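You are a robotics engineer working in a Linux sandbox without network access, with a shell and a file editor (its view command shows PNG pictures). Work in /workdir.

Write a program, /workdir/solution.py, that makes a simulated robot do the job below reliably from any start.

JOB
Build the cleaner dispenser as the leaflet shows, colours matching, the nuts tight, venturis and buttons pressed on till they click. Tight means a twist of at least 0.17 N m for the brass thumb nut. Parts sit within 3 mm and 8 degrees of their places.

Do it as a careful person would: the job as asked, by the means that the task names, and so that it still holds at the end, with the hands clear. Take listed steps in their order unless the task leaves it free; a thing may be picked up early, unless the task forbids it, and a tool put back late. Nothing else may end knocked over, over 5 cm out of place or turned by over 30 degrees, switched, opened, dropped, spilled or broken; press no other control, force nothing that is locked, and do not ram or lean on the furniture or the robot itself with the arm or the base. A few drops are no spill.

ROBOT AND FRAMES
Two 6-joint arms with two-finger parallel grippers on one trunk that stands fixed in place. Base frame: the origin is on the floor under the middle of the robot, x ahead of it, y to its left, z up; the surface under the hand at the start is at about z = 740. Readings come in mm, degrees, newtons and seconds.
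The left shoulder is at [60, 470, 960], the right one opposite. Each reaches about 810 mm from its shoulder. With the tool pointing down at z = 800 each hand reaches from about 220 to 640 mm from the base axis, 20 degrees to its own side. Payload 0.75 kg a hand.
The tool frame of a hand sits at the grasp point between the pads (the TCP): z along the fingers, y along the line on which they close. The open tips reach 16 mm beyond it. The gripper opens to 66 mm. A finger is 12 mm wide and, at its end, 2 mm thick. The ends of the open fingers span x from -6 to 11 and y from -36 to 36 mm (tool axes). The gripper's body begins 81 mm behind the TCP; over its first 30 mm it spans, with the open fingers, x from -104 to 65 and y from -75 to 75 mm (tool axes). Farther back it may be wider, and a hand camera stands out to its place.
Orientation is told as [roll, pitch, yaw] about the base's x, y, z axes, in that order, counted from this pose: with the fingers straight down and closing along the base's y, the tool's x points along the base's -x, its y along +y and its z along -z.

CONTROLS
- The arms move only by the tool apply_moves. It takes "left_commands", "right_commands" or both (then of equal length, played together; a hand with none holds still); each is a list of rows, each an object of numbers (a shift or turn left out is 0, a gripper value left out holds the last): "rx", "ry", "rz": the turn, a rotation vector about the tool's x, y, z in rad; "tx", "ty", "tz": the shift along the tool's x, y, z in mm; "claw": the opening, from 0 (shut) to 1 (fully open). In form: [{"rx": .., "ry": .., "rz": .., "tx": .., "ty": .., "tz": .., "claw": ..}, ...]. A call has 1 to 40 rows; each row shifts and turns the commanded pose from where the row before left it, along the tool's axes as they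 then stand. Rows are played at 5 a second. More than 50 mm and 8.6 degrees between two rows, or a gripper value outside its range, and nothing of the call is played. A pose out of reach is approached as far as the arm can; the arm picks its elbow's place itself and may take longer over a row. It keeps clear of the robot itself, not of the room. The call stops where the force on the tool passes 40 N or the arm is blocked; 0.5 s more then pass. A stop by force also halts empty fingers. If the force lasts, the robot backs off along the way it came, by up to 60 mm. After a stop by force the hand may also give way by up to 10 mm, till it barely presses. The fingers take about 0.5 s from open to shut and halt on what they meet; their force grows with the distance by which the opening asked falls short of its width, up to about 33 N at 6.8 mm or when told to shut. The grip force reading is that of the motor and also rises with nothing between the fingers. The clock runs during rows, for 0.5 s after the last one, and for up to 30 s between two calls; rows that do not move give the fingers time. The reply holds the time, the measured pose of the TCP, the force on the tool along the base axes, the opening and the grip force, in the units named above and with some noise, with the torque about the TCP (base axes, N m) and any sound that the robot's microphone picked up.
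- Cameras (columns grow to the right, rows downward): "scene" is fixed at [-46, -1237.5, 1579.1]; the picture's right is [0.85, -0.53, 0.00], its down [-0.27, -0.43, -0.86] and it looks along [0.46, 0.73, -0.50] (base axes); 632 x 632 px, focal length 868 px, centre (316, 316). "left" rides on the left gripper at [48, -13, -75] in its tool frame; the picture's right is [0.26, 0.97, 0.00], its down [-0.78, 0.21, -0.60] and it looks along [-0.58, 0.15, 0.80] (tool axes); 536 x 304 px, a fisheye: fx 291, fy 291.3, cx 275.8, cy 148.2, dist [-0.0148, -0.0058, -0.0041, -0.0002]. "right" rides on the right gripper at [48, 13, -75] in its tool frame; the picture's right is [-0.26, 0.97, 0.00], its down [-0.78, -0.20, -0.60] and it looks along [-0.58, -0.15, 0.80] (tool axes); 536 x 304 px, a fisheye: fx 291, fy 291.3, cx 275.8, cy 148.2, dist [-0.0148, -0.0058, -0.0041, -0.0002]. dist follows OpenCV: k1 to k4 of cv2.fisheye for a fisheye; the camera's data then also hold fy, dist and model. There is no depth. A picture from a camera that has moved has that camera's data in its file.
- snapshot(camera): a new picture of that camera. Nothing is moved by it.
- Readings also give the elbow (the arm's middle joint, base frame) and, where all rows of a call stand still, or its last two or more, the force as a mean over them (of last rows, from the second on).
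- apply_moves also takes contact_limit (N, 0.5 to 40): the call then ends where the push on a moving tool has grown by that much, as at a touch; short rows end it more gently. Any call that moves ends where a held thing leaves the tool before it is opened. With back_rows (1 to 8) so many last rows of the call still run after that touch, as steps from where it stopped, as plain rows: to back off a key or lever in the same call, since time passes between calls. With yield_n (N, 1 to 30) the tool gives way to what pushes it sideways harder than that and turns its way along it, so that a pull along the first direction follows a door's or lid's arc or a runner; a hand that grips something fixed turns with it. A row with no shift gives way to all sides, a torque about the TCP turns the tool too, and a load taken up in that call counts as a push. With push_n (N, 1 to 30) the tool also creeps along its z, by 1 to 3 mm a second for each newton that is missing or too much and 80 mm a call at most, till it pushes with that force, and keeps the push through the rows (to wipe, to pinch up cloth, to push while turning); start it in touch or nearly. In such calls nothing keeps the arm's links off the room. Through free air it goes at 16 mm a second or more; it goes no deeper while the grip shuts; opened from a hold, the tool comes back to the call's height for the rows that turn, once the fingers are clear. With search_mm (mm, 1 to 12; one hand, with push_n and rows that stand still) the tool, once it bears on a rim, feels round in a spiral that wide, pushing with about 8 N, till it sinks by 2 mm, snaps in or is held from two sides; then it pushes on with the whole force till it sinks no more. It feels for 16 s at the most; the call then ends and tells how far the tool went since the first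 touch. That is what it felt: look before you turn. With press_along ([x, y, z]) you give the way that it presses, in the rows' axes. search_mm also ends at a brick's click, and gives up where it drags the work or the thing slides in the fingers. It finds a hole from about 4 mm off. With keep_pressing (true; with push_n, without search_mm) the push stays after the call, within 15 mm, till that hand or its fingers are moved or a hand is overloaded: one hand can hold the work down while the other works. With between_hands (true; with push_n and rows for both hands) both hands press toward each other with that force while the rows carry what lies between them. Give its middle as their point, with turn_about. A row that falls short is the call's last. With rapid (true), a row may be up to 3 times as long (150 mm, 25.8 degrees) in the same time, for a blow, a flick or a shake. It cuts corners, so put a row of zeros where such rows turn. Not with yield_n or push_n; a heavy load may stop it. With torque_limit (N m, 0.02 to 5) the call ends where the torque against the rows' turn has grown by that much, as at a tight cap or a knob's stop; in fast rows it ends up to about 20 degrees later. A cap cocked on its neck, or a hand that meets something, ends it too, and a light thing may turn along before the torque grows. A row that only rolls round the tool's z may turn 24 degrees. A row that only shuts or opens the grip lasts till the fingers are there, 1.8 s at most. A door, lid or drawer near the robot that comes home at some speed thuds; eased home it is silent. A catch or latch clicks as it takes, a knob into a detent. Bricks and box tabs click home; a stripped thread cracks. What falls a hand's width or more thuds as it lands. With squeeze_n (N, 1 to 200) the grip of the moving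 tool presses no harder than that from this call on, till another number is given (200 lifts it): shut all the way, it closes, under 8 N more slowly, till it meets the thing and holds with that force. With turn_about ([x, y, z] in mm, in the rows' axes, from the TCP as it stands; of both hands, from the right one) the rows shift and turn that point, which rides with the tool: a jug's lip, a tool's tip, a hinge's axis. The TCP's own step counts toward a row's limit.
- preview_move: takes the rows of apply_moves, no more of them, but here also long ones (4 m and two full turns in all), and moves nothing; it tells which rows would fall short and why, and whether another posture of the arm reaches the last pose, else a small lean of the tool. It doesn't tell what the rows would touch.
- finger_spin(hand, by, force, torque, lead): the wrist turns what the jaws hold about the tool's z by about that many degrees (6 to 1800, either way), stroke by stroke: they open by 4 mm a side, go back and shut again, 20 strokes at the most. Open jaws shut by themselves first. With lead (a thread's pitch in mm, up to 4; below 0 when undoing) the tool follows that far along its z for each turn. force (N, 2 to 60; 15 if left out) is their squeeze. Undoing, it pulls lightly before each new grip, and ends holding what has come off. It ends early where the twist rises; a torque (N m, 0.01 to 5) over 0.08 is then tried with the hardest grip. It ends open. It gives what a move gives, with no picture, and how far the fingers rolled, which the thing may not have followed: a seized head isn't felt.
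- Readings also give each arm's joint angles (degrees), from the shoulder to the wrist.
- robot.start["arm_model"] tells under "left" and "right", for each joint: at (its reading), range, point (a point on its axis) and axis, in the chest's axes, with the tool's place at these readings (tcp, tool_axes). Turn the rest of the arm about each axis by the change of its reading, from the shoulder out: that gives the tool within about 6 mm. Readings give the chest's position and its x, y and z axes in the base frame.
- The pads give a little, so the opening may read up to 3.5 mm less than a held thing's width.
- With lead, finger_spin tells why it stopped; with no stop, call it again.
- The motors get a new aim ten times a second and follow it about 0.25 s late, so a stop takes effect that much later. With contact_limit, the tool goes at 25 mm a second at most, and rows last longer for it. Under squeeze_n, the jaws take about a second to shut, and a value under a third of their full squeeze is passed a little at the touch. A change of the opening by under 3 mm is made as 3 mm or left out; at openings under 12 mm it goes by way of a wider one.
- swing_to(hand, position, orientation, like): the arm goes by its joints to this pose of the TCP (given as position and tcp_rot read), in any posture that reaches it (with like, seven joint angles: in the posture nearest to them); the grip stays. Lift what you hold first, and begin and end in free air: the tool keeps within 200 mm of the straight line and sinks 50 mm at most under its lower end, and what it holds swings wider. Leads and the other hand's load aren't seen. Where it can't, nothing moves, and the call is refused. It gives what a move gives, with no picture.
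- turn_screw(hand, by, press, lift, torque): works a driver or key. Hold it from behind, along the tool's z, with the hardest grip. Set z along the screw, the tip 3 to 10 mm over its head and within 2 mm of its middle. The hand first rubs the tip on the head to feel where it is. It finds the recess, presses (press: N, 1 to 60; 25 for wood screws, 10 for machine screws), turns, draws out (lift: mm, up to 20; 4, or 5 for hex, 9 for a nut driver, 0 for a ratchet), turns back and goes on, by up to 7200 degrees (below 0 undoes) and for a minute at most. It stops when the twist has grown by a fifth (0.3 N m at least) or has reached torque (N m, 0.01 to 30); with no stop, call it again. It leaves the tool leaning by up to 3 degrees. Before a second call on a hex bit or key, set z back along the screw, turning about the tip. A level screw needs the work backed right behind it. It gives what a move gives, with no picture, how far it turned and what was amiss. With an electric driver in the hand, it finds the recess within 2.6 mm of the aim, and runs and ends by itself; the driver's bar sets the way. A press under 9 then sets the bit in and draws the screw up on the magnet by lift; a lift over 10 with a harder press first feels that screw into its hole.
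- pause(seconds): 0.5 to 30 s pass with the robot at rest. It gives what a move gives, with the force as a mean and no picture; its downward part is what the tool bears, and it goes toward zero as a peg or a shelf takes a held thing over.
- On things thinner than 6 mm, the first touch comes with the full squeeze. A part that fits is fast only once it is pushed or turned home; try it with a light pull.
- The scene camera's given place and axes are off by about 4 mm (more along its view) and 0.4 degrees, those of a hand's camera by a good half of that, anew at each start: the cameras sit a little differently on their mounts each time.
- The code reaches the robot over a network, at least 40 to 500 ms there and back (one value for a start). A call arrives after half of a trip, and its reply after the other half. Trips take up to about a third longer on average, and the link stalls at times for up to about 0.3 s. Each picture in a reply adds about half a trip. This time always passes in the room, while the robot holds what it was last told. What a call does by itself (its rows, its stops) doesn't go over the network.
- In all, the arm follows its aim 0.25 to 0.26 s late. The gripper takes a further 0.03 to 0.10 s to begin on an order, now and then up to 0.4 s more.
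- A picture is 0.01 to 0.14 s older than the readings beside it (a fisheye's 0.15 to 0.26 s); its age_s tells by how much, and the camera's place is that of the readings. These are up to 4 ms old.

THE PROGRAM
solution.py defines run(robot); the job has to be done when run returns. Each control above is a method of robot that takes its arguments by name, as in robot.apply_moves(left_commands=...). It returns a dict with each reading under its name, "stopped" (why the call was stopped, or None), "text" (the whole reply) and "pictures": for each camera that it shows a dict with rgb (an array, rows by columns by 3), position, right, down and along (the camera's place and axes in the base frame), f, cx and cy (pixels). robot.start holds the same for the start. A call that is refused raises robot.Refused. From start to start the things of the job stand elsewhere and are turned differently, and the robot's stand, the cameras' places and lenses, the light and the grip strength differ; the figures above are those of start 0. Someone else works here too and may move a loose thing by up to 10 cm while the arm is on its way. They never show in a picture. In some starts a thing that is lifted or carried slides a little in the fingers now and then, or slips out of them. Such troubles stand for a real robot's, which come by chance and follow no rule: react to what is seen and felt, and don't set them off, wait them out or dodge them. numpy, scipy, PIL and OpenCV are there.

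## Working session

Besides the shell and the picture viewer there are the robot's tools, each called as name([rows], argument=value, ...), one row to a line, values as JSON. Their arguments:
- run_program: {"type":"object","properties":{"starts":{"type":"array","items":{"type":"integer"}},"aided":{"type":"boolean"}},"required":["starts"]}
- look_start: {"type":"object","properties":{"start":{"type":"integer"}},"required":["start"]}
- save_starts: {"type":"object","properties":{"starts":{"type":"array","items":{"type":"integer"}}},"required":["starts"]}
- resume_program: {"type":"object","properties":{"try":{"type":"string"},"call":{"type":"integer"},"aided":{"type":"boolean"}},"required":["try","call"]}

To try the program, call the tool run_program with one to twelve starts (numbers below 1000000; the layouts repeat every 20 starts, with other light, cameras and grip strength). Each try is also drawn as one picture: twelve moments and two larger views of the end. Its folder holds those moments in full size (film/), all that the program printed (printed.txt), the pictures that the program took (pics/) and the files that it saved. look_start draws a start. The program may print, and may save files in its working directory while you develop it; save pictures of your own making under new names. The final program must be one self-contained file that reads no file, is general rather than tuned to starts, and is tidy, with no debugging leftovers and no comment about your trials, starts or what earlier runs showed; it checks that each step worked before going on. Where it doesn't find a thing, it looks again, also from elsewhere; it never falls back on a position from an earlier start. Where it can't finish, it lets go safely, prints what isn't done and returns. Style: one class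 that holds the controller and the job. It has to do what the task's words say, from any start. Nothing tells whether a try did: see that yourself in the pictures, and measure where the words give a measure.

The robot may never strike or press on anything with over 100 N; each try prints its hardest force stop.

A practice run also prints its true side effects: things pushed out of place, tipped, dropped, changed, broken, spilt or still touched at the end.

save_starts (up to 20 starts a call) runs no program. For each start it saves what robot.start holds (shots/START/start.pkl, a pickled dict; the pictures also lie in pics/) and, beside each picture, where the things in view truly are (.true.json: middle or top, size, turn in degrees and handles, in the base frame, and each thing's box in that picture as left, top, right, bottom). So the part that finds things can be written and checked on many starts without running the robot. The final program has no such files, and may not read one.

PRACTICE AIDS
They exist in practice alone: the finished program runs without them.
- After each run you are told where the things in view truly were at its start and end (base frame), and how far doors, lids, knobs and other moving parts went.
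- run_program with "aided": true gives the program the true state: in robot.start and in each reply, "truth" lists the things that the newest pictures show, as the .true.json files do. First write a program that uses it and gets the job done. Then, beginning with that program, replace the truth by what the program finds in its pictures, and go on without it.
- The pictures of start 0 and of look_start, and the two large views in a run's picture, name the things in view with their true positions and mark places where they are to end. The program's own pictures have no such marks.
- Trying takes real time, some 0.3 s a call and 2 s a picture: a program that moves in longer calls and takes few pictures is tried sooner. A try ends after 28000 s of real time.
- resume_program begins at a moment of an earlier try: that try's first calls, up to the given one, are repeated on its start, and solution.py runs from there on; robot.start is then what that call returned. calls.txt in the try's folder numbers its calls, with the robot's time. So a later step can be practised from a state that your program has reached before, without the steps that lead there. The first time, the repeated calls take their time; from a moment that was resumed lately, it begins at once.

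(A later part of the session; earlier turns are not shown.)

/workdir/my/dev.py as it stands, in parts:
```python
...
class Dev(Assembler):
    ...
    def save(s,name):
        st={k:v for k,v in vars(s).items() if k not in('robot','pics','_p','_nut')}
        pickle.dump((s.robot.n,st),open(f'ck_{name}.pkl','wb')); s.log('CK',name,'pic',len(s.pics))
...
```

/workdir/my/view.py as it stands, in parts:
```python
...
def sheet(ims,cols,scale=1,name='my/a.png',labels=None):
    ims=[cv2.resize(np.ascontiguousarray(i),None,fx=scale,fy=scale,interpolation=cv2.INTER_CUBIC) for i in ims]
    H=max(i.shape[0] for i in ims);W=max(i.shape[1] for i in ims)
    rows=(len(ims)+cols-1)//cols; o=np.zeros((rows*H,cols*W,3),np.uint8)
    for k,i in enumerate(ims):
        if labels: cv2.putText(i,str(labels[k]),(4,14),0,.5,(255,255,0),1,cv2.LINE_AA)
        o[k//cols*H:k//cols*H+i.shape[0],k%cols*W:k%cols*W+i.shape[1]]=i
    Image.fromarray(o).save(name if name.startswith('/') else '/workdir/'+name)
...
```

View /workdir/my/a.png

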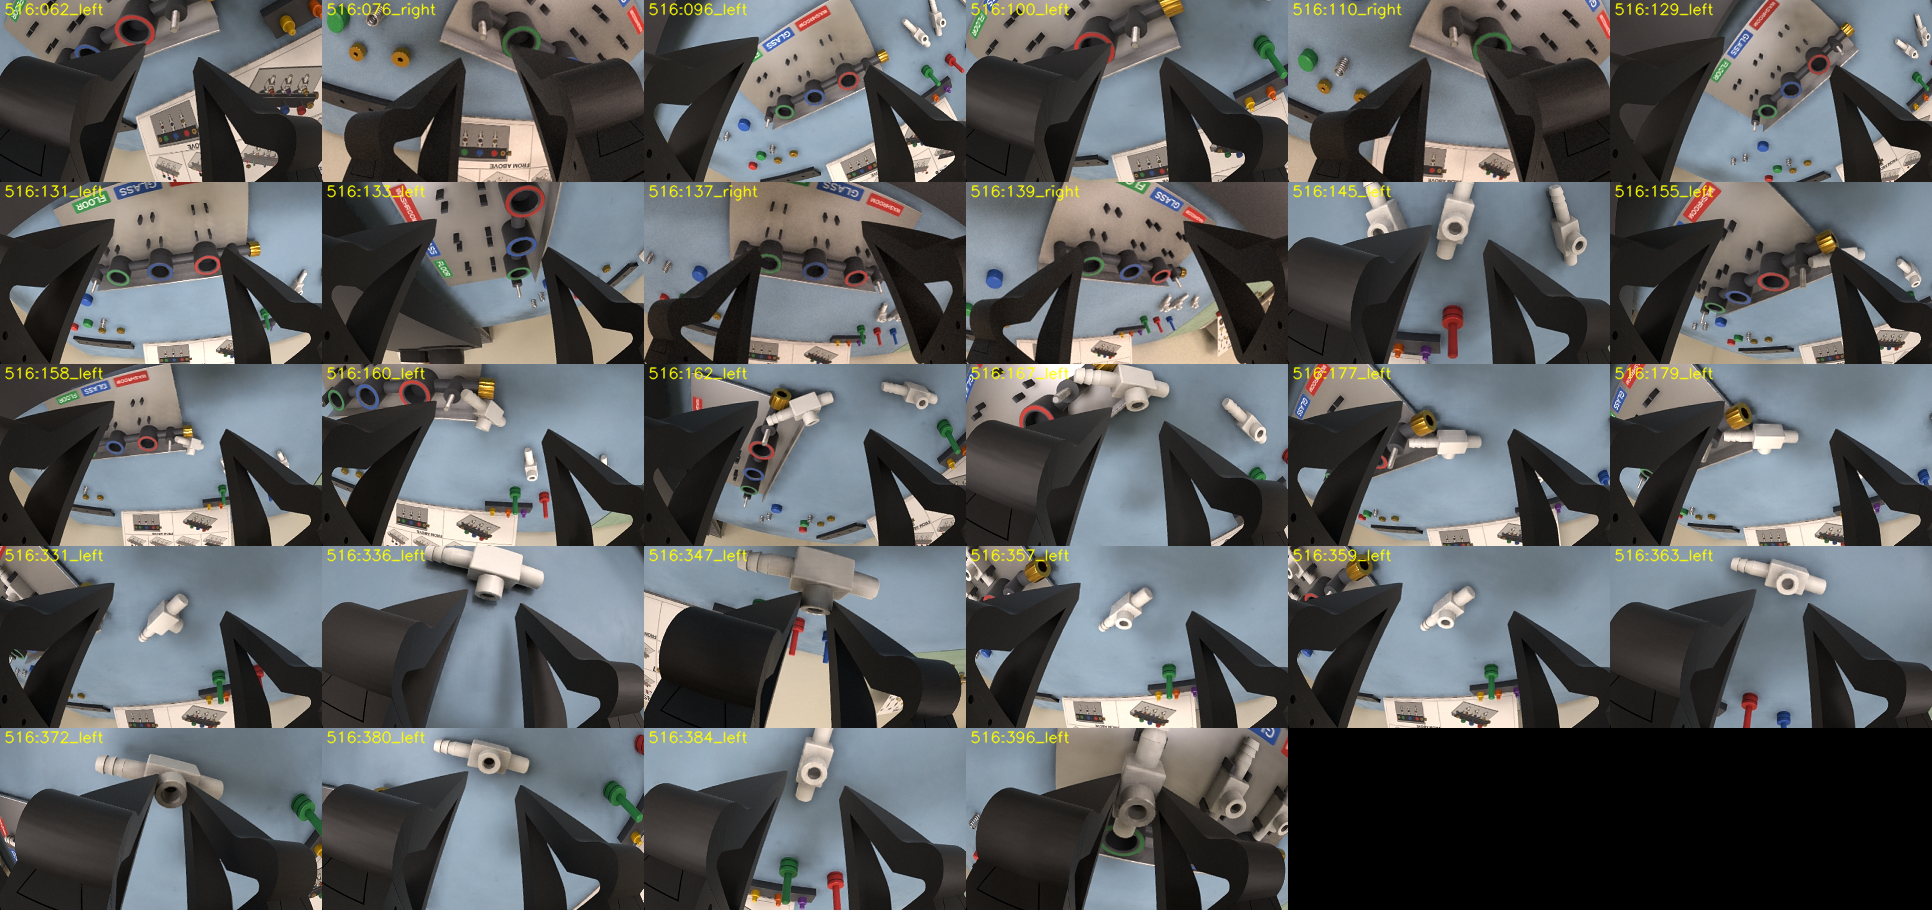

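run_program(starts=[520,521,522,523,524,525,526,527,528,529])

```text
start 520: the program ran to its end; ended at 1768 s after 965 calls; force stops 0; side effects: none; picture: runs/076_start520/film.png
truly, at the start (base frame, mm): dispenser chassis middle [560.0, -93.0, 771.0], turned -79.0 degrees; red piston middle [632.0, 95.0, 770.0], turned 80.0 degrees; yellow metering tip middle [676.0, 148.0, 758.0], turned 89.0 degrees; return spring middle [371.0, -312.0, 751.0], turned 88.0 degrees; blue piston middle [520.0, 114.0, 770.0], turned 84.0 degrees; purple metering tip middle [678.0, 228.0, 758.0], turned 89.0 degrees; return spring middle [527.0, -299.0, 751.0], turned 90.0 degrees; green piston middle [581.0, 111.0, 770.0], turned 85.0 degrees; orange metering tip middle [677.0, 188.0, 758.0], turned 89.0 degrees; return spring middle [370.0, -356.0, 751.0], turned 64.0 degrees; valve cover middle [679.0, -482.0, 747.0], turned -86.0 degrees; venturi middle [391.0, 62.0, 756.0], turned -94.0 degrees; red push button middle [415.0, -413.0, 749.0], turned 101.0 degrees; venturi middle [438.0, 118.0, 756.0], turned -96.0 degrees; blue push button middle [481.0, -300.0, 749.0], turned 74.0 degrees; venturi middle [475.0, 206.0, 756.0], turned -55.0 degrees
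truly, at the end (base frame, mm): dispenser chassis middle [295.0, -11.0, 771.0], turned -91.0 degrees; red piston middle [342.0, 49.0, 790.0], turned 51.0 degrees; yellow metering tip middle [286.0, 50.0, 785.0], turned 10.0 degrees; return spring middle [342.0, 50.0, 797.0], turned 117.0 degrees; blue piston middle [341.0, -19.0, 790.0], turned 55.0 degrees; purple metering tip middle [285.0, -18.0, 785.0], turned 58.0 degrees; return spring middle [339.0, -87.0, 797.0], turned 134.0 degrees; green piston middle [339.0, -87.0, 790.0], turned 55.0 degrees; orange metering tip middle [283.0, -86.0, 785.0], turned 27.0 degrees; return spring middle [340.0, -19.0, 797.0], turned 108.0 degrees; valve cover middle [341.0, -18.0, 778.0], turned 89.0 degrees; venturi middle [278.0, -18.0, 764.0], turned -92.0 degrees; red push button middle [342.0, 49.0, 817.0], turned 144.0 degrees; venturi middle [279.0, 50.0, 764.0], turned -91.0 degrees; blue push button middle [341.0, -19.0, 817.0], turned 118.0 degrees; venturi middle [276.0, -86.0, 764.0], turned -91.0 degrees
The dispenser is built.

start 521: the program ran to its end; ended at 1640 s after 1010 calls; force stops 0; side effects: none; picture: runs/076_start521/film.png
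truly, at the start (base frame, mm): dispenser chassis middle [553.0, 8.0, 771.0], turned -82.0 degrees; red piston middle [579.0, 262.0, 770.0], turned 108.0 degrees; yellow metering tip middle [675.0, 243.0, 758.0], turned 82.0 degrees; return spring middle [362.0, -127.0, 751.0], turned 126.0 degrees; blue piston middle [625.0, 341.0, 770.0], turned 87.0 degrees; purple metering tip middle [686.0, 322.0, 758.0], turned 82.0 degrees; return spring middle [407.0, -221.0, 751.0], turned 72.0 degrees; green piston middle [531.0, 212.0, 770.0], turned 94.0 degrees; orange metering tip middle [681.0, 282.0, 758.0], turned 82.0 degrees; return spring middle [514.0, -250.0, 751.0], turned 118.0 degrees; valve cover middle [669.0, -335.0, 747.0], turned -90.0 degrees; venturi middle [368.0, 140.0, 756.0], turned -84.0 degrees; red push button middle [545.0, -371.0, 749.0], turned 91.0 degrees; venturi middle [428.0, 199.0, 756.0], turned -94.0 degrees; blue push button middle [410.0, -171.0, 749.0], turned 115.0 degrees; venturi middle [402.0, 318.0, 756.0], turned -126.0 degrees
truly, at the end (base frame, mm): dispenser chassis middle [292.0, -3.0, 771.0], turned -93.0 degrees; red piston middle [340.0, 54.0, 790.0], turned 60.0 degrees; yellow metering tip middle [284.0, 57.0, 785.0], turned 35.0 degrees; return spring middle [340.0, 54.0, 797.0], turned 139.0 degrees; blue piston middle [337.0, -14.0, 790.0], turned 37.0 degrees; purple metering tip middle [281.0, -11.0, 785.0], turned 34.0 degrees; return spring middle [333.0, -81.0, 797.0], turned 98.0 degrees; orange metering tip middle [277.0, -79.0, 785.0], turned 19.0 degrees; return spring middle [337.0, -13.0, 797.0], turned 86.0 degrees; valve cover middle [338.0, -14.0, 778.0], turned -93.0 degrees; venturi middle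 [271.0, -79.0, 764.0], turned -92.0 degrees; red push button middle [340.0, 54.0, 817.0], turned 134.0 degrees; venturi middle [274.0, -11.0, 764.0], turned -93.0 degrees; blue push button middle [337.0, -14.0, 817.0], turned 133.0 degrees; venturi middle [277.0, 57.0, 764.0], turned -93.0 degrees; green push button middle [334.0, -82.0, 817.0], turned 126.0 degrees
The dispenser is built.

start 522: the program ran to its end; ended at 1555 s after 1038 calls; force stops 0; side effects: none; picture: runs/076_start522/film.png
truly, at the start (base frame, mm): dispenser chassis middle [536.0, -5.0, 771.0], turned -82.0 degrees; red piston middle [642.0, 192.0, 770.0], turned 104.0 degrees; yellow metering tip middle [713.0, 230.0, 758.0], turned 102.0 degrees; return spring middle [527.0, -314.0, 751.0], turned 80.0 degrees; blue piston middle [537.0, 278.0, 770.0], turned 98.0 degrees; purple metering tip middle [697.0, 308.0, 758.0], turned 102.0 degrees; return spring middle [539.0, -192.0, 751.0], turned 102.0 degrees; green piston middle [536.0, 180.0, 770.0], turned 72.0 degrees; orange metering tip middle [705.0, 269.0, 758.0], turned 102.0 degrees; return spring middle [381.0, -267.0, 751.0], turned 109.0 degrees; valve cover middle [666.0, -344.0, 747.0], turned -93.0 degrees; venturi middle [422.0, 204.0, 756.0], turned -74.0 degrees; red push button middle [526.0, -405.0, 749.0], turned 90.0 degrees; venturi middle [374.0, 147.0, 756.0], turned -101.0 degrees; blue push button middle [599.0, -231.0, 749.0], turned 84.0 degrees; venturi middle [401.0, 294.0, 756.0], turned -111.0 degrees
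truly, at the end (base frame, mm): dispenser chassis middle [294.0, -18.0, 771.0], turned -89.0 degrees; red piston middle [339.0, 43.0, 790.0], turned 75.0 degrees; yellow metering tip middle [283.0, 42.0, 785.0], turned 30.0 degrees; purple metering tip middle [284.0, -26.0, 785.0], turned 44.0 degrees; orange metering tip middle [284.0, -94.0, 785.0], turned 50.0 degrees; valve cover middle [340.0, -25.0, 778.0], turned -90.0 degrees; venturi middle [278.0, -94.0, 764.0], turned -89.0 degrees; venturi middle [277.0, -26.0, 764.0], turned -89.0 degrees; venturi middle [276.0, 42.0, 764.0], turned -89.0 degrees; brass thumb nut middle [341.0, -135.0, 793.0], turned 112.0 degrees; brass thumb nut middle [338.0, 85.0, 793.0], turned 63.0 degrees
setback: stopped in row 10 (right hand): the held thing left the tool; the commanded pose is now the measured one
The dispenser is built.

start 523: the program ran to its end; ended at 1582 s after 1011 calls; force stops 0; side effects: none; picture: runs/076_start523/film.png
truly, at the start (base frame, mm): dispenser chassis middle [559.0, -23.0, 771.0], turned -70.0 degrees; red piston middle [657.0, 205.0, 770.0], turned 93.0 degrees; yellow metering tip middle [664.0, 255.0, 758.0], turned 85.0 degrees; return spring middle [328.0, -165.0, 751.0], turned 70.0 degrees; blue piston middle [581.0, 347.0, 770.0], turned 62.0 degrees; purple metering tip middle [671.0, 335.0, 758.0], turned 85.0 degrees; return spring middle [440.0, -266.0, 751.0], turned 118.0 degrees; green piston middle [597.0, 188.0, 770.0], turned 109.0 degrees; orange metering tip middle [667.0, 295.0, 758.0], turned 85.0 degrees; return spring middle [389.0, -317.0, 751.0], turned 100.0 degrees; valve cover middle [684.0, -375.0, 747.0], turned -78.0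 degrees; venturi middle [359.0, 124.0, 756.0], turned -83.0 degrees; red push button middle [593.0, -397.0, 749.0], turned 84.0 degrees; venturi middle [358.0, 209.0, 756.0], turned -114.0 degrees; blue push button middle [537.0, -251.0, 749.0], turned 96.0 degrees; venturi middle [515.0, 208.0, 756.0], turned -97.0 degrees
truly, at the end (base frame, mm): dispenser chassis middle [296.0, -8.0, 771.0], turned -87.0 degrees; red piston middle [338.0, 54.0, 790.0], turned 67.0 degrees; yellow metering tip middle [282.0, 52.0, 785.0], turned 29.0 degrees; purple metering tip middle [286.0, -16.0, 785.0], turned 43.0 degrees; return spring middle [337.0, 54.0, 797.0], turned 151.0 degrees; orange metering tip middle [289.0, -85.0, 785.0], turned 29.0 degrees; valve cover middle [341.0, -14.0, 778.0], turned 93.0 degrees; venturi middle [282.0, -85.0, 764.0], turned -86.0 degrees; red push button middle [338.0, 54.0, 817.0], turned 133.0 degrees; venturi middle [275.0, 51.0, 764.0], turned -87.0 degrees; blue push button middle [341.0, -13.0, 817.0], turned 130.0 degrees; venturi middle [279.0, -17.0, 764.0], turned -87.0 degrees; green push button middle [345.0, -82.0, 817.0], turned 111.0 degrees; brass thumb nut middle [336.0, 96.0, 793.0], turned 113.0 degrees; brass thumb nut middle [347.0, -123.0, 793.0], turned 94.0 degrees; tip holder middle [667.0, 296.0, 747.0], turned -95.0 degrees
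The dispenser is built.

start 524: the program ran to its end; ended at 1473 s after 940 calls; force stops 0; side effects: none; picture: runs/076_start524/film.png
truly, at the start (base frame, mm): dispenser chassis middle [520.0, -13.0, 771.0], turned -81.0 degrees; red piston middle [558.0, 241.0, 770.0], turned 121.0 degrees; yellow metering tip middle [705.0, 256.0, 758.0], turned 99.0 degrees; return spring middle [463.0, -244.0, 751.0], turned 70.0 degrees; blue piston middle [611.0, 349.0, 770.0], turned 93.0 degrees; purple metering tip middle [693.0, 335.0, 758.0], turned 99.0 degrees; return spring middle [376.0, -225.0, 751.0], turned 54.0 degrees; green piston middle [618.0, 216.0, 770.0], turned 65.0 degrees; orange metering tip middle [699.0, 296.0, 758.0], turned 99.0 degrees; return spring middle [384.0, -339.0, 751.0], turned 129.0 degrees; valve cover middle [693.0, -371.0, 747.0], turned -82.0 degrees; venturi middle [359.0, 134.0, 756.0], turned -51.0 degrees; red push button middle [510.0, -384.0, 749.0], turned 101.0 degrees; venturi middle [462.0, 236.0, 756.0], turned -111.0 degrees; blue push button middle [597.0, -285.0, 749.0], turned 76.0 degrees; venturi middle [503.0, 306.0, 756.0], turned -84.0 degrees
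truly, at the end (base frame, mm): dispenser chassis middle [292.0, -10.0, 771.0], turned -91.0 degrees; red piston middle [337.0, 50.0, 790.0], turned 93.0 degrees; yellow metering tip middle [281.0, 50.0, 785.0], turned 39.0 degrees; return spring middle [337.0, 50.0, 797.0], turned 99.0 degrees; blue piston middle [337.0, -18.0, 790.0], turned 41.0 degrees; purple metering tip middle [281.0, -18.0, 785.0], turned 39.0 degrees; orange metering tip middle [280.0, -86.0, 785.0], turned 39.0 degrees; return spring middle [336.0, -18.0, 797.0], turned 173.0 degrees; valve cover middle [336.0, -18.0, 778.0], turned -91.0 degrees; venturi middle [273.0, -86.0, 764.0], turned -90.0 degrees; red push button middle [337.0, 50.0, 817.0], turned 145.0 degrees; venturi middle [275.0, 50.0, 764.0], turned -90.0 degrees; blue push button middle [337.0, -18.0, 817.0], turned 110.0 degrees; venturi middle [274.0, -18.0, 764.0], turned -91.0 degrees; brass thumb nut middle [335.0, -129.0, 793.0], turned 69.0 degrees; brass thumb nut middle [338.0, 91.0, 793.0], turned 121.0 degrees
setback: the fingers did not close on the button
The dispenser is built.

start 525: the program ran to its end; ended at 1457 s after 961 calls; force stops 0; side effects: none; picture: runs/076_start525/film.png
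truly, at the start (base frame, mm): dispenser chassis middle [563.0, -31.0, 771.0], turned -76.0 degrees; red piston middle [594.0, 249.0, 770.0], turned 61.0 degrees; yellow metering tip middle [682.0, 248.0, 758.0], turned 83.0 degrees; return spring middle [390.0, -191.0, 751.0], turned 104.0 degrees; blue piston middle [606.0, 305.0, 770.0], turned 103.0 degrees; purple metering tip middle [692.0, 328.0, 758.0], turned 83.0 degrees; return spring middle [457.0, -234.0, 751.0], turned 56.0 degrees; green piston middle [567.0, 179.0, 770.0], turned 102.0 degrees; orange metering tip middle [687.0, 288.0, 758.0], turned 83.0 degrees; return spring middle [466.0, -329.0, 751.0], turned 52.0 degrees; valve cover middle [691.0, -377.0, 747.0], turned -104.0 degrees; venturi middle [498.0, 185.0, 756.0], turned -54.0 degrees; red push button middle [535.0, -381.0, 749.0], turned 78.0 degrees; venturi middle [374.0, 192.0, 756.0], turned -67.0 degrees; blue push button middle [402.0, -144.0, 749.0], turned 117.0 degrees; venturi middle [432.0, 346.0, 756.0], turned -65.0 degrees
truly, at the end (base frame, mm): dispenser chassis middle [297.0, -6.0, 771.0], turned -90.0 degrees; red piston middle [342.0, 55.0, 790.0], turned 33.0 degrees; yellow metering tip middle [286.0, 53.0, 785.0], turned 38.0 degrees; return spring middle [342.0, -82.0, 797.0], turned 117.0 degrees; blue piston middle [341.0, -14.0, 790.0], turned 60.0 degrees; purple metering tip middle [286.0, -15.0, 785.0], turned 38.0 degrees; green piston middle [342.0, -81.0, 790.0], turned 72.0 degrees; orange metering tip middle [286.0, -82.0, 785.0], turned 24.0 degrees; valve cover middle [342.0, -14.0, 778.0], turned -90.0 degrees; venturi middle [279.0, -82.0, 764.0], turned -89.0 degrees; red push button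 middle [342.0, 55.0, 817.0], turned 121.0 degrees; venturi middle [279.0, -14.0, 764.0], turned -90.0 degrees; blue push button middle [341.0, -14.0, 817.0], turned 131.0 degrees; venturi middle [279.0, 54.0, 764.0], turned -90.0 degrees; green push button middle [342.0, -81.0, 817.0], turned 113.0 degrees; brass thumb nut middle [342.0, -124.0, 793.0], turned 60.0 degrees
setback: the nut is not where it was
The dispenser is built.

start 526: the program ran to its end; ended at 1765 s after 976 calls; force stops 0; side effects: none; picture: runs/076_start526/film.png
truly, at the start (base frame, mm): dispenser chassis middle [544.0, -44.0, 771.0], turned -85.0 degrees; red piston middle [520.0, 175.0, 770.0], turned 81.0 degrees; yellow metering tip middle [670.0, 199.0, 758.0], turned 85.0 degrees; return spring middle [479.0, -269.0, 751.0], turned 83.0 degrees; blue piston middle [615.0, 355.0, 770.0], turned 112.0 degrees; purple metering tip middle [676.0, 279.0, 758.0], turned 85.0 degrees; return spring middle [430.0, -248.0, 751.0], turned 82.0 degrees; green piston middle [657.0, 138.0, 770.0], turned 88.0 degrees; orange metering tip middle [673.0, 239.0, 758.0], turned 85.0 degrees; return spring middle [379.0, -248.0, 751.0], turned 120.0 degrees; valve cover middle [667.0, -353.0, 747.0], turned -85.0 degrees; venturi middle [405.0, 175.0, 756.0], turned -58.0 degrees; red push button middle [527.0, -363.0, 749.0], turned 93.0 degrees; venturi middle [461.0, 239.0, 756.0], turned -92.0 degrees; blue push button middle [565.0, -251.0, 749.0], turned 96.0 degrees; venturi middle [449.0, 338.0, 756.0], turned -69.0 degrees
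truly, at the end (base frame, mm): dispenser chassis middle [291.0, -9.0, 771.0], turned -89.0 degrees; red piston middle [336.0, 51.0, 790.0], turned 53.0 degrees; yellow metering tip middle [280.0, 50.0, 785.0], turned 42.0 degrees; blue piston middle [337.0, -16.0, 790.0], turned 65.0 degrees; purple metering tip middle [281.0, -18.0, 785.0], turned 41.0 degrees; orange metering tip middle [281.0, -85.0, 785.0], turned 41.0 degrees; valve cover middle [337.0, -16.0, 778.0], turned -89.0 degrees; venturi middle [275.0, -85.0, 764.0], turned -89.0 degrees; red push button middle [336.0, 51.0, 817.0], turned 139.0 degrees; venturi middle [273.0, 51.0, 764.0], turned -89.0 degrees; venturi middle [274.0, -17.0, 764.0], turned -89.0 degrees; brass thumb nut middle [338.0, -127.0, 793.0], turned 114.0 degrees; brass thumb nut middle [335.0, 93.0, 793.0], turned 122.0 degrees
The dispenser is built.

start 527: the program ran to its end; ended at 1699 s after 1021 calls; force stops 0; side effects: none; picture: runs/076_start527/film.png
truly, at the start (base frame, mm): dispenser chassis middle [562.0, -93.0, 771.0], turned -98.0 degrees; red piston middle [591.0, 141.0, 770.0], turned 69.0 degrees; yellow metering tip middle [689.0, 161.0, 758.0], turned 102.0 degrees; return spring middle [357.0, -267.0, 751.0], turned 125.0 degrees; blue piston middle [466.0, 236.0, 770.0], turned 82.0 degrees; purple metering tip middle [673.0, 240.0, 758.0], turned 102.0 degrees; return spring middle [352.0, -384.0, 751.0], turned 60.0 degrees; green piston middle [655.0, 99.0, 770.0], turned 66.0 degrees; orange metering tip middle [681.0, 201.0, 758.0], turned 102.0 degrees; return spring middle [599.0, -478.0, 751.0], turned 129.0 degrees; valve cover middle [667.0, -455.0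, 747.0], turned -87.0 degrees; venturi middle [488.0, 94.0, 756.0], turned -97.0 degrees; red push button middle [590.0, -345.0, 749.0], turned 80.0 degrees; venturi middle [379.0, 74.0, 756.0], turned -93.0 degrees; blue push button middle [560.0, -280.0, 749.0], turned 82.0 degrees; venturi middle [502.0, 141.0, 756.0], turned -90.0 degrees
truly, at the end (base frame, mm): dispenser chassis middle [285.0, -12.0, 771.0], turned -92.0 degrees; red piston middle [332.0, 47.0, 790.0], turned 39.0 degrees; yellow metering tip middle [276.0, 48.0, 785.0], turned 9.0 degrees; return spring middle [328.0, -89.0, 797.0], turned 154.0 degrees; blue piston middle [330.0, -21.0, 790.0], turned 52.0 degrees; purple metering tip middle [274.0, -20.0, 785.0], turned 41.0 degrees; return spring middle [330.0, -22.0, 797.0], turned 103.0 degrees; green piston middle [328.0, -89.0, 790.0], turned 35.0 degrees; orange metering tip middle [272.0, -88.0, 785.0], turned 40.0 degrees; return spring middle [332.0, 46.0, 797.0], turned -172.0 degrees; valve cover middle [330.0, -22.0, 778.0], turned 89.0 degrees; venturi middle [269.0, 48.0, 764.0], turned -92.0 degrees; red push button middle [332.0, 47.0, 817.0], turned 124.0 degrees; venturi middle [265.0, -88.0, 764.0], turned -91.0 degrees; blue push button middle [330.0, -21.0, 817.0], turned 126.0 degrees; venturi middle [267.0, -20.0, 764.0], turned -92.0 degrees
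setback: the venturi is not where it was
The dispenser is built.

start 528: the program ran to its end; ended at 1768 s after 1034 calls; force stops 0; side effects: none; picture: runs/076_start528/film.png
truly, at the start (base frame, mm): dispenser chassis middle [563.0, -21.0, 771.0], turned -105.0 degrees; red piston middle [495.0, 185.0, 770.0], turned 128.0 degrees; yellow metering tip middle [682.0, 243.0, 758.0], turned 55.0 degrees; return spring middle [403.0, -150.0, 751.0], turned 104.0 degrees; blue piston middle [456.0, 311.0, 770.0], turned 75.0 degrees; purple metering tip middle [728.0, 309.0, 758.0], turned 55.0 degrees; return spring middle [472.0, -247.0, 751.0], turned 65.0 degrees; green piston middle [592.0, 192.0, 770.0], turned 125.0 degrees; orange metering tip middle [705.0, 276.0, 758.0], turned 55.0 degrees; return spring middle [386.0, -346.0, 751.0], turned 121.0 degrees; valve cover middle [659.0, -360.0, 747.0], turned -92.0 degrees; venturi middle [378.0, 159.0, 756.0], turned -92.0 degrees; red push button middle [513.0, -401.0, 749.0], turned 115.0 degrees; venturi middle [500.0, 233.0, 756.0], turned -90.0 degrees; blue push button middle [537.0, -218.0, 749.0], turned 61.0 degrees; venturi middle [554.0, 369.0, 756.0], turned -76.0 degrees
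truly, at the end (base frame, mm): dispenser chassis middle [296.0, -10.0, 771.0], turned -92.0 degrees; red piston middle [343.0, 48.0, 790.0], turned 99.0 degrees; yellow metering tip middle [287.0, 50.0, 785.0], turned 24.0 degrees; return spring middle [339.0, -87.0, 797.0], turned 119.0 degrees; blue piston middle [341.0, -19.0, 790.0], turned 30.0 degrees; purple metering tip middle [285.0, -18.0, 785.0], turned -7.0 degrees; green piston middle [339.0, -87.0, 790.0], turned 94.0 degrees; orange metering tip middle [283.0, -85.0, 785.0], turned -7.0 degrees; return spring middle [341.0, -20.0, 797.0], turned 164.0 degrees; valve cover middle [341.0, -20.0, 778.0], turned -92.0 degrees; venturi middle [278.0, -17.0, 764.0], turned -92.0 degrees; venturi middle [276.0, -85.0, 764.0], turned -91.0 degrees; venturi middle [280.0, 51.0, 764.0], turned -92.0 degrees; green push button middle [339.0, -87.0, 817.0], turned 134.0 degrees; brass thumb nut middle [338.0, -129.0, 793.0], turned 62.0 degrees; brass thumb nut middle [344.0, 91.0, 793.0], turned 86.0 degrees
setback: the venturi is not where it was
The dispenser is built.

start 529: the program ran to its end; ended at 1821 s after 1075 calls; force stops 0; side effects: none; picture: runs/076_start529/film.png
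truly, at the start (base frame, mm): dispenser chassis middle [568.0, -96.0, 771.0], turned -73.0 degrees; red piston middle [564.0, 173.0, 770.0], turned 95.0 degrees; yellow metering tip middle [646.0, 155.0, 758.0], turned 85.0 degrees; return spring middle [327.0, -268.0, 751.0], turned 123.0 degrees; blue piston middle [515.0, 143.0, 770.0], turned 70.0 degrees; purple metering tip middle [653.0, 234.0, 758.0], turned 85.0 degrees; return spring middle [412.0, -360.0, 751.0], turned 55.0 degrees; green piston middle [570.0, 106.0, 770.0], turned 94.0 degrees; orange metering tip middle [650.0, 194.0, 758.0], turned 85.0 degrees; return spring middle [459.0, -480.0, 751.0], turned 102.0 degrees; valve cover middle [704.0, -457.0, 747.0], turned -92.0 degrees; venturi middle [382.0, 6.0, 756.0], turned -112.0 degrees; red push button middle [596.0, -447.0, 749.0], turned 85.0 degrees; venturi middle [378.0, 72.0, 756.0], turned -88.0 degrees; blue push button middle [502.0, -293.0, 749.0], turned 69.0 degrees; venturi middle [480.0, 201.0, 756.0], turned -110.0 degrees
truly, at the end (base frame, mm): dispenser chassis middle [298.0, -14.0, 771.0], turned -91.0 degrees; red piston middle [343.0, 44.0, 790.0], turned 65.0 degrees; yellow metering tip middle [288.0, 46.0, 785.0], turned 55.0 degrees; return spring middle [341.0, -91.0, 797.0], turned 153.0 degrees; purple metering tip middle [287.0, -22.0, 785.0], turned 23.0 degrees; return spring middle [342.0, -23.0, 797.0], turned 99.0 degrees; green piston middle [341.0, -90.0, 790.0], turned 64.0 degrees; orange metering tip middle [286.0, -90.0, 785.0], turned 39.0 degrees; return spring middle [344.0, 45.0, 797.0], turned 162.0 degrees; valve cover middle [343.0, -23.0, 778.0], turned -91.0 degrees; venturi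 middle [280.0, -22.0, 764.0], turned -91.0 degrees; red push button middle [343.0, 44.0, 817.0], turned 137.0 degrees; venturi middle [279.0, -90.0, 764.0], turned -91.0 degrees; blue push button middle [343.0, -22.0, 817.0], turned 113.0 degrees; venturi middle [281.0, 46.0, 764.0], turned -91.0 degrees; green push button middle [341.0, -90.0, 817.0], turned 116.0 degrees
setback: stopped in row 8 (right hand): the held thing left the tool; the commanded pose is now the measured one
setback: stopped in row 16 (right hand): the held thing left the tool; the commanded pose is now the measured one
The dispenser is built.
```

```bash
cd /workdir; python3 - <<'E'
import glob,os,cv2,numpy as np
from PIL import Image
ims=[];last=[]
for s in range(520,530):
    f=sorted(glob.glob(f'runs/076_start{s}/film/11_*'))[0]
    im=np.array(Image.open(f).convert('RGB'))[:,120:520]
    c=cv2.resize(im,(384,384),interpolation=cv2.INTER_AREA)
    cv2.putText(c,str(s),(5,20),0,0.7,(255,255,0),2)
    ims.append(c)
    fs=sorted(glob.glob(f'runs/076_start{s}/pics/*.png'),key=lambda f:int(os.path.basename(f).split('_')[0]))
    c=cv2.resize(np.array(Image.open(fs[-1]).convert('RGB')),(384,218),interpolation=cv2.INTER_AREA)
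    last.append(c)
Image.fromarray(np.vstack([np.hstack(ims[:5]),np.hstack(last[:5]),np.hstack(ims[5:]),np.hstack(last[5:])])).save('my/ends_076.png')
E
grep -n "cover" src/*.py | grep -v "^src/i_job\|^src/j_fit" | cut -c1-190
```

```text
src/b_parts.py:92:        "cover": [block(colour, (-125.8, 125.8), (-25.9, 25.9), (0, 14.5)),
src/b_parts.py:112:    stock = {"chassis": ["steel"], "rack": ["black"], "cover": ["black"], "venturi": ["white"] * 3, "piston": valves,
src/b_parts.py:164:SEATS = {"venturi": (8, 23.5), "tip": (29, 40), "piston": (20, 41), "cover": (31.3, 70), "nut": (46, 63),
src/b_parts.py:183:         ("cover", "black", 0.0),
src/c_vision.py:311:    """The pixels that a solid covers, or those of its pieces of one paint."""
src/d_arm.py:19:# Points to look at, so that the pictures cover the table.
src/d_grasp.py:12:    "cover": [((0, 0), 2.5, 52, (0, 180), True, True)], "nut": [((0, 0), 4, NUT_WIDTH, ANY_WAY, False, True)],
src/d_grasp.py:111:    turns = ANY_WAY if thing.kind in ROUND_KINDS else (0, 180) if thing.kind == "cover" else (0,)
src/e_core.py:9:        self.chassis, self.rack, self.cover = self.things[:3]
src/f_sense.py:118:        if thing is self.cover:
src/f_sense.py:189:    def covered(self, view, things, paint=None):
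src/f_sense.py:214:        period = 180 if thing.kind in ("cover", "rack") else 360
src/f_sense.py:231:            taken = view.hidden | grown(self.covered(view, known, paint), 3)
src/f_sense.py:232:            unsure = taken | self.covered(view, known) | sum(view.paints[name] for name in [*HUES, colour]).astype(bool)
src/f_sense.py:250:        return [thing for thing in (self.chassis, self.rack, self.cover) if thing.frame is not None]
src/f_sense.py:253:        """Whether a part on the table would be under the chassis, the cover or the rack."""
src/f_sense.py:270:        """Looks for a missing part on or against the chassis, the cover or the rack, where it may lie any way."""
src/f_sense.py:271:        area, paint = self.covered(view, self.supports()) & ~view.hidden, paint_of(thing.colour)
src/f_sense.py:273:        taken = view.hidden | grown(self.covered(view, others, paint), 2)
src/f_sense.py:327:        due = self.covered(view, [thing])
src/f_sense.py:328:        free = due & ~view.hidden & ~self.covered(view, [] if thing.holder is view.arm else others)
src/h_handle.py:13:                self.recover()
src/h_handle.py:17:    def recover(self):
```

View /workdir/my/ends_076.png

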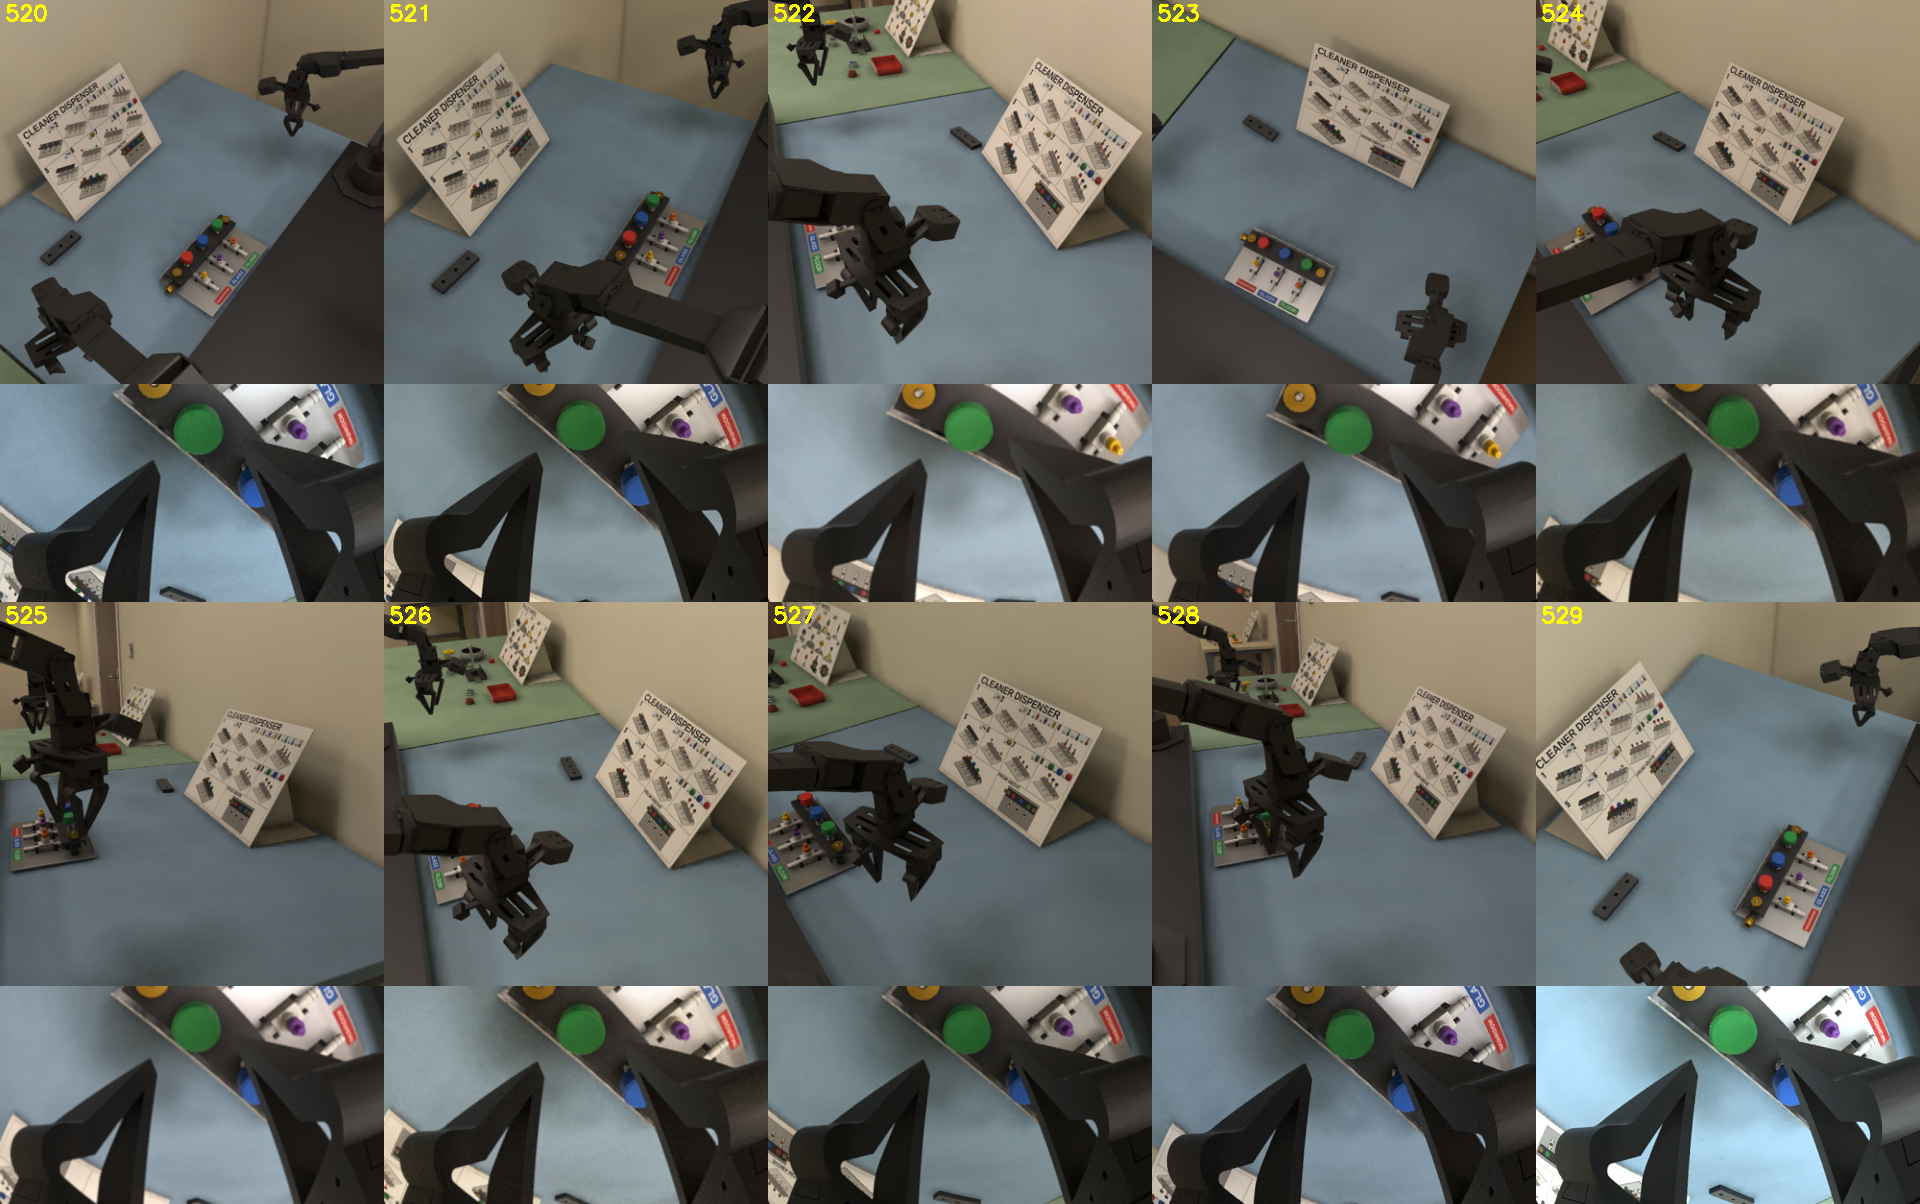

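```bash
cd /workdir; cat src/d_grasp.py src/g_plan.py
```

```text
# ---------------------------------------------------------------- grasps

PAD = np.array([3.6, 0.0, 12.0])
ANY_WAY = range(0, 360, 15)
# Where the fingers close on a part: axis, lowest height of the tips, width, azimuths, whether the faces are flat,
# and whether the part can be fitted from that grip.
GRIPS = {
    "chassis": [*(((x, VALVE_ROW), 28.5, POST_WIDTH, ANY_WAY, False, True) for x in STUDS),
                ((0, VALVE_ROW), 28.5, 38, ANY_WAY, False, True)],
    "venturi": [((0, 0), 6, 20, (90, 270), True, True), ((0, 0), 21.5, 17, ANY_WAY, False, False)],
    "tip": [((0, 0), 13.3, 15, ANY_WAY, False, True)], "piston": [((0, 0), 36, 9.6, ANY_WAY, False, True)],
    "cover": [((0, 0), 2.5, 52, (0, 180), True, True)], "nut": [((0, 0), 4, NUT_WIDTH, ANY_WAY, False, True)],
    "spring": [((0, 0), 8, 16.4, ANY_WAY, False, True)], "button": [((0, 0), 6, 30.7, ANY_WAY, False, True)]}
# Where they close across a part that has tumbled: height on its axis, and width.
CROSS_GRIPS = {"venturi": (28.5, 17), "tip": (17, 15), "piston": (10, 24), "nut": (8.8, NUT_WIDTH),
               "spring": (11, 16.4), "button": (9, 30.7)}
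# Where else they close on a part that is wedged in: point, the axis to close across, and width.
SPARE_GRIPS = {"venturi": [((0, -24, 10.5), 1, 11.6), ((0, -38, 10.5), 1, 11.6), ((0, 26, 10.5), 1, 13.9)],
               "piston": [((0, 0, 32), 2, 9.6), ((0, 0, 50), 2, 9.6)]}
MOST_TILT = {"venturi": 12, "nut": 16, "spring": 24, "button": 24}
# Where the fingertips press on a part: height, opening and azimuths.
PRESS_POINTS = {"venturi": (20, 21.5, (0, 180)), "button": (17.5, 10, ANY_WAY)}
FINGERTIP, FINGER_HEEL = np.array([[3.6, 0.0, 17.2], [8.6, 0.0, 17.6]])


def overhang(axes):
    """How far the fingertips reach below the pads' middle."""
    return -((FINGER_CONTOUR[1:3] - PAD) @ axes[2]).min()


def upright_grasps(kind):
    for (at, low, width, azimuths, flat, fits), tilt in product(GRIPS[kind], range(0, 61, 4)):
        for azimuth in azimuths:
            axes = leaning(azimuth, tilt)
            point = np.r_[at, low + overhang(axes)]
            yield SimpleNamespace(frame=pose(axes, point - axes @ PAD), point=point, width=width, flat=flat, tilt=tilt,
                                  fits=fits, cost=3 * (not fits))


def tumbled_grasps(thing, frame):
    """Grasps across a tumbled part and, if it lies on its side, grasps by its ends."""
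    height, width = CROSS_GRIPS[thing.kind]
    along, on_side = heading(frame[:3, 2]), abs(frame[2, 2]) < 0.7
    floor, both_ways = underside(thing, frame) if is_perched(thing, frame) else TABLE, np.array([0, 180])
    grips = [(height * UP, width, False, along + (both_ways if on_side else np.arange(0, 360, 30)))]
    if on_side:
        grips.append((thing.solid.middle * UP, (thing.solid.high - thing.solid.low)[2], True, along + 90 + both_ways))
    for at, axis, width in SPARE_GRIPS.get(thing.kind, []) if is_perched(thing, frame) else ():
        grips.append((np.array(at, float), width, axis != 2, heading(frame[:3, axis]) + both_ways))
    for number, (at, width, flat, azimuths) in enumerate(grips):
        for azimuth, lean in product(azimuths, range(-44, 53, 4)):
            axes, point = leaning(azimuth, lean), carry(frame, at)
            point[2] = max(point[2], floor + 2 + overhang(axes))
            tool = inverse(frame) @ pose(axes, point - axes @ PAD)
            tilt = 90 if flat else round(heading(-tool[2, [2, 0]]))
            yield SimpleNamespace(frame=tool, point=at, width=width, flat=flat, tilt=tilt, fits=False, cost=5 * number)


def grasps_of(thing, frame):
    """Every pose of the tool on a part, in the part's frame, that is worth trying."""
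    return upright_grasps(thing.kind) if is_upright(frame) else tumbled_grasps(thing, frame)


def room_for(width):
    return min(width + 13, FULL_OPENING)


def is_gripped(arm, grasp):
    return -4.5 < arm.opening - grasp.width < 2


def hand_gap(points, opening):
    """How near points in the tool's frame come to the hand."""
    x, y, depth = points[:, 0], np.abs(points[:, 1]) - opening / 2, 17.3 - points[:, 2]
    finger = np.max([-depth, -y, 0.92 * (y - 2.5 - 0.43 * depth), y - 27, 0.94 * (-x - 1.5 - 0.357 * depth),
                     x - 8.8 - 0.2 * depth - 8 * (depth > 55), np.abs(x) - 30], 0)
    boxes = np.maximum(HAND_BOXES[:, :1] - points, points - HAND_BOXES[:, 1:]).max(2)
    return min(finger.min(), boxes.min())


def obstacle(solid, frame):
    """A solid's surface points, its middle and its size."""
    return carry(frame, solid.skin), carry(frame, solid.middle), solid.extent


def box_gap(points, solid):
    """How far points in a solid's frame lie outside the box around it."""
    return np.linalg.norm(np.maximum(np.maximum(solid.low - points, points - solid.high), 0), axis=-1).min()


def lowest_point(tool, opening):
    tips = [finger_points(FINGER_CONTOUR, side, opening) for side in (-1, 1)]
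    return carry(tool, np.vstack(tips + [HAND_CORNERS]))[:, 2].min()


def strain(arm, tool):
    """How awkward a pose is for an arm; infinite if it is out of reach."""
    twisted = abs(wrap(heading(tool[:3, 1]) - 90 - bearing(arm, wrist_of(tool))))
    tilt = angle_between(tool[:3, 2], -UP)
    if not within_reach(arm, tool) or twisted > 130 or tilt > 62:
        return np.inf
    return (tilt / 15) ** 2 + (twisted / 50) ** 2 + max(0.0, stretch(arm, tool) - REACH + 14) / 10


def hover_over(tool):
    return shift(0, 0, 16) @ tool @ shift(0, 0, -26)


def alike(thing, frame):
    """The poses in which a thing looks as it does in this one."""
    turns = ANY_WAY if thing.kind in ROUND_KINDS else (0, 180) if thing.kind == "cover" else (0,)
    return [frame @ pose(about_z(degrees), [0, 0, 0]) for degrees in turns]


def levelled(frame, height=TABLE):
    return standing(*frame[:2, 3], heading(frame[:3, 0]), height)


def resting(solid, axes, point, over):
    """The pose of a solid, turned like this, that touches the table with one of its points over a spot."""
    return pose(axes, np.r_[over[:2] - (axes @ point)[:2], TABLE - (solid.skin @ axes[2]).min()])


def partway(start, goal, share):
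    """The pose of a thing that slides over the table, after a share of its way."""
    yaw = heading(start[:3, 0])
    return standing(*start[:2, 3] + share * (goal - start)[:2, 3], yaw + share * wrap(heading(goal[:3, 0]) - yaw))


def slide_between(start, goal):
    """How far a thing has to slide, its turn counted in."""
    return distance_between(goal, start, [1, 1, 0, 0, 0, 70])


def swept(points, start, goal):
    """Where the points of a thing pass as it slides to a goal."""
    return np.vstack([carry(partway(start, goal, share), points) for share in np.linspace(0, 1, 16)])


def anywhere(place):
    return True


def for_fitting(most_tilt):
    return lambda arm, grasp: grasp.fits and grasp.tilt <= most_tilt


def on_own_post(arm, grasp):
    """Whether the hand stays over its own half of the chassis."""
    return (arm.side * carry(grasp.frame, HAND_CORNERS)[:, 0] < -25).all()


def on_valve(arm, grasp):
    return grasp.width > POST_WIDTH
    # ------------------------------------------------------------ planning

    def obstacles(self, without=()):
        return [obstacle(thing.solid, self.place_of(thing)) for thing in self.known()
                if not is_among(thing.holder, self.arms) and not is_among(thing, without)]

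    def gaps(self, tool, opening, obstacles, load=None):
        """How near the hand, with its load, comes to the table and to each obstacle."""
        gaps, from_base = [lowest_point(tool, opening) - TABLE], inverse(tool)
        for points, middle, extent in obstacles:
            if np.linalg.norm(middle - tool[:3, 3]) < extent + 170:
                points = carry(from_base, points)
                gaps.append(hand_gap(points, opening))
                if load is not None:
                    gaps.append(box_gap(carry(inverse(load.frame), points), load.solid))
        return np.array(gaps)

    def pose_cost(self, arm, tool, width, obstacles, least_gap=0.4):
        """How awkward and how tight a pose is for gripping or letting go."""
        cost = strain(arm, tool)
        if cost < np.inf:
            gaps = self.gaps(tool, room_for(width), obstacles)
            cost += np.inf if gaps.min() < least_gap else (np.maximum(6 - gaps, 0) ** 2).sum() / 5
        return cost

    def best_release(self, arm, thing, frame, goal, width, obstacles):
        """The cost and the turn with which a thing, held like this, is best put in a place."""
        places = alike(thing, goal)
        options = [(self.pose_cost(arm, place @ inverse(frame), width, obstacles), place) for place in places]
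        return min(options, key=lambda option: option[0])

    def turned_to_suit(self, arm, goal):
        """A place for the held thing, turned so that the hand reaches it as the thing sits, or as it was meant to."""
        for frame in (arm.held.frame, inverse(arm.grasp.frame)):
            cost, place = self.best_release(arm, arm.held, frame, goal, arm.grasp.width, self.obstacles())
            if cost < np.inf:
                return place
        raise RuntimeError(f"the place of the {arm.held.kind} is out of reach")

    def choose_grasp(self, arm, thing, goal, suits=None, without=(), here=None):
        """The best grasp for taking a thing to a goal, or None. At a wedged part the fingers may brush past things."""
        here = self.place_of(thing) if here is None else here
        least_gap = -2.5 if is_perched(thing, here) and not is_upright(here) else 0.4
        later = self.obstacles([thing, *without])
        now, releases, best = later + [obstacle(thing.solid, here)], {}, None
        for number, grasp in enumerate(grasps_of(thing, here)):
            if suits and not suits(arm, grasp):
                continue
            if strain(arm, here @ grasp.frame) + grasp.cost >= (best.cost if best else np.inf):
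                continue
            key = (grasp.tilt, grasp.width) if thing.kind in ROUND_KINDS else number
            if key not in releases:
                releases[key] = self.best_release(arm, thing, inverse(grasp.frame), goal, grasp.width, later)[0]
            grasp.cost += releases[key] + self.pose_cost(arm, here @ grasp.frame, grasp.width, now, least_gap)
            if grasp.cost < (best.cost if best else np.inf):
                best = grasp
        return best

    def choose_roll(self, arm, thing, here):
        """The best grasp for rolling a tumbled part upright where it lies, with the pose that it ends in; or None."""
        later = self.obstacles([thing])
        now, best = later + [obstacle(thing.solid, here)], None
        roll = np.radians(88 if thing.kind == "tip" else 80)
        for grasp in tumbled_grasps(thing, here):
            axes = turn(-roll * np.sign(grasp.tilt) * (here @ grasp.frame)[:3, 1]) @ here[:3, :3]
            grasp.end = resting(thing.solid, axes, grasp.point, carry(here, grasp.point))
            grasp.cost = self.pose_cost(arm, grasp.end @ grasp.frame, grasp.width, later)
            if grasp.cost < np.inf and grasp.end[2, 2] > here[2, 2] + 0.5:
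                grasp.cost += self.pose_cost(arm, here @ grasp.frame, grasp.width, now)
                if grasp.cost < (best.cost if best else np.inf):
                    best = grasp
        return best

    def way_out(self, thing):
        """The level direction that leads a loose thing away from what is nearest to it."""
        points = np.vstack([points for points, _, _ in self.obstacles([thing])])
        offsets = carry(thing.frame, thing.solid.middle) - points[points[:, 2] > underside(thing, thing.frame) + 4]
        return unit(np.linalg.norm(offsets, axis=1) ** -4 @ offsets * [1, 1, 0])

    def free_places(self, thing, rest, avoid=()):
        """Handy poses on the table for a thing that rests like this, clear of the others and of some points."""
        turns = [about_z(-90)] if is_upright(rest) else [about_z(yaw) @ rest[:3, :3] for yaw in range(0, 360, 30)]
        poses = [resting(thing.solid, axes, thing.solid.middle, np.zeros(2)) for axes in turns]
        footprint = np.vstack([carry(frame, thing.solid.skin) for frame in poses])[::7 * len(poses), :2]
        points = np.vstack([points for points, _, _ in self.obstacles([thing])] + [np.reshape(avoid, (-1, 3))])
        spots = np.mgrid[290:640:15, -600:420:15].reshape(2, -1).T
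        room = cKDTree(points[:, :2]).query(spots[:, None] + footprint, distance_upper_bound=60)[0].min(1)
        away = np.linalg.norm(spots - self.arm_for(thing).shoulder[:2], axis=1)
        cost = np.linalg.norm(spots - self.place_of(thing)[:2, 3], axis=1) / 6 - np.minimum(room, 45)
        cost[(room < 18) | (away < 380) | (away > REACH - 20)] = np.inf
        while cost.min() < np.inf:
            best = spots[cost.argmin()]
            cost[np.linalg.norm(spots - best, axis=1) < 40] = np.inf
            yield from (shift(*best, 0) @ frame for frame in poses)
```

```bash
cd /workdir/my; python3 - <<'E'
import glob,os,cv2,numpy as np
from PIL import Image
from view import sheet
def pics(r,s):
    fs=sorted((int(os.path.basename(f).split('_')[0]),f) for f in glob.glob(f'../runs/{r}_start{s}/pics/*.png'))
    return [(f'{s}:{os.path.basename(f)[:-4]}',np.array(Image.open(f).convert('RGB'))) for n,f in fs]
p=pics('076',522)[-12:]+pics('076',526)[-6:]+pics('076',528)[-6:]
sheet([i for _,i in p],6,0.6,labels=[l for l,_ in p])
E
```

```text
(no output)
```

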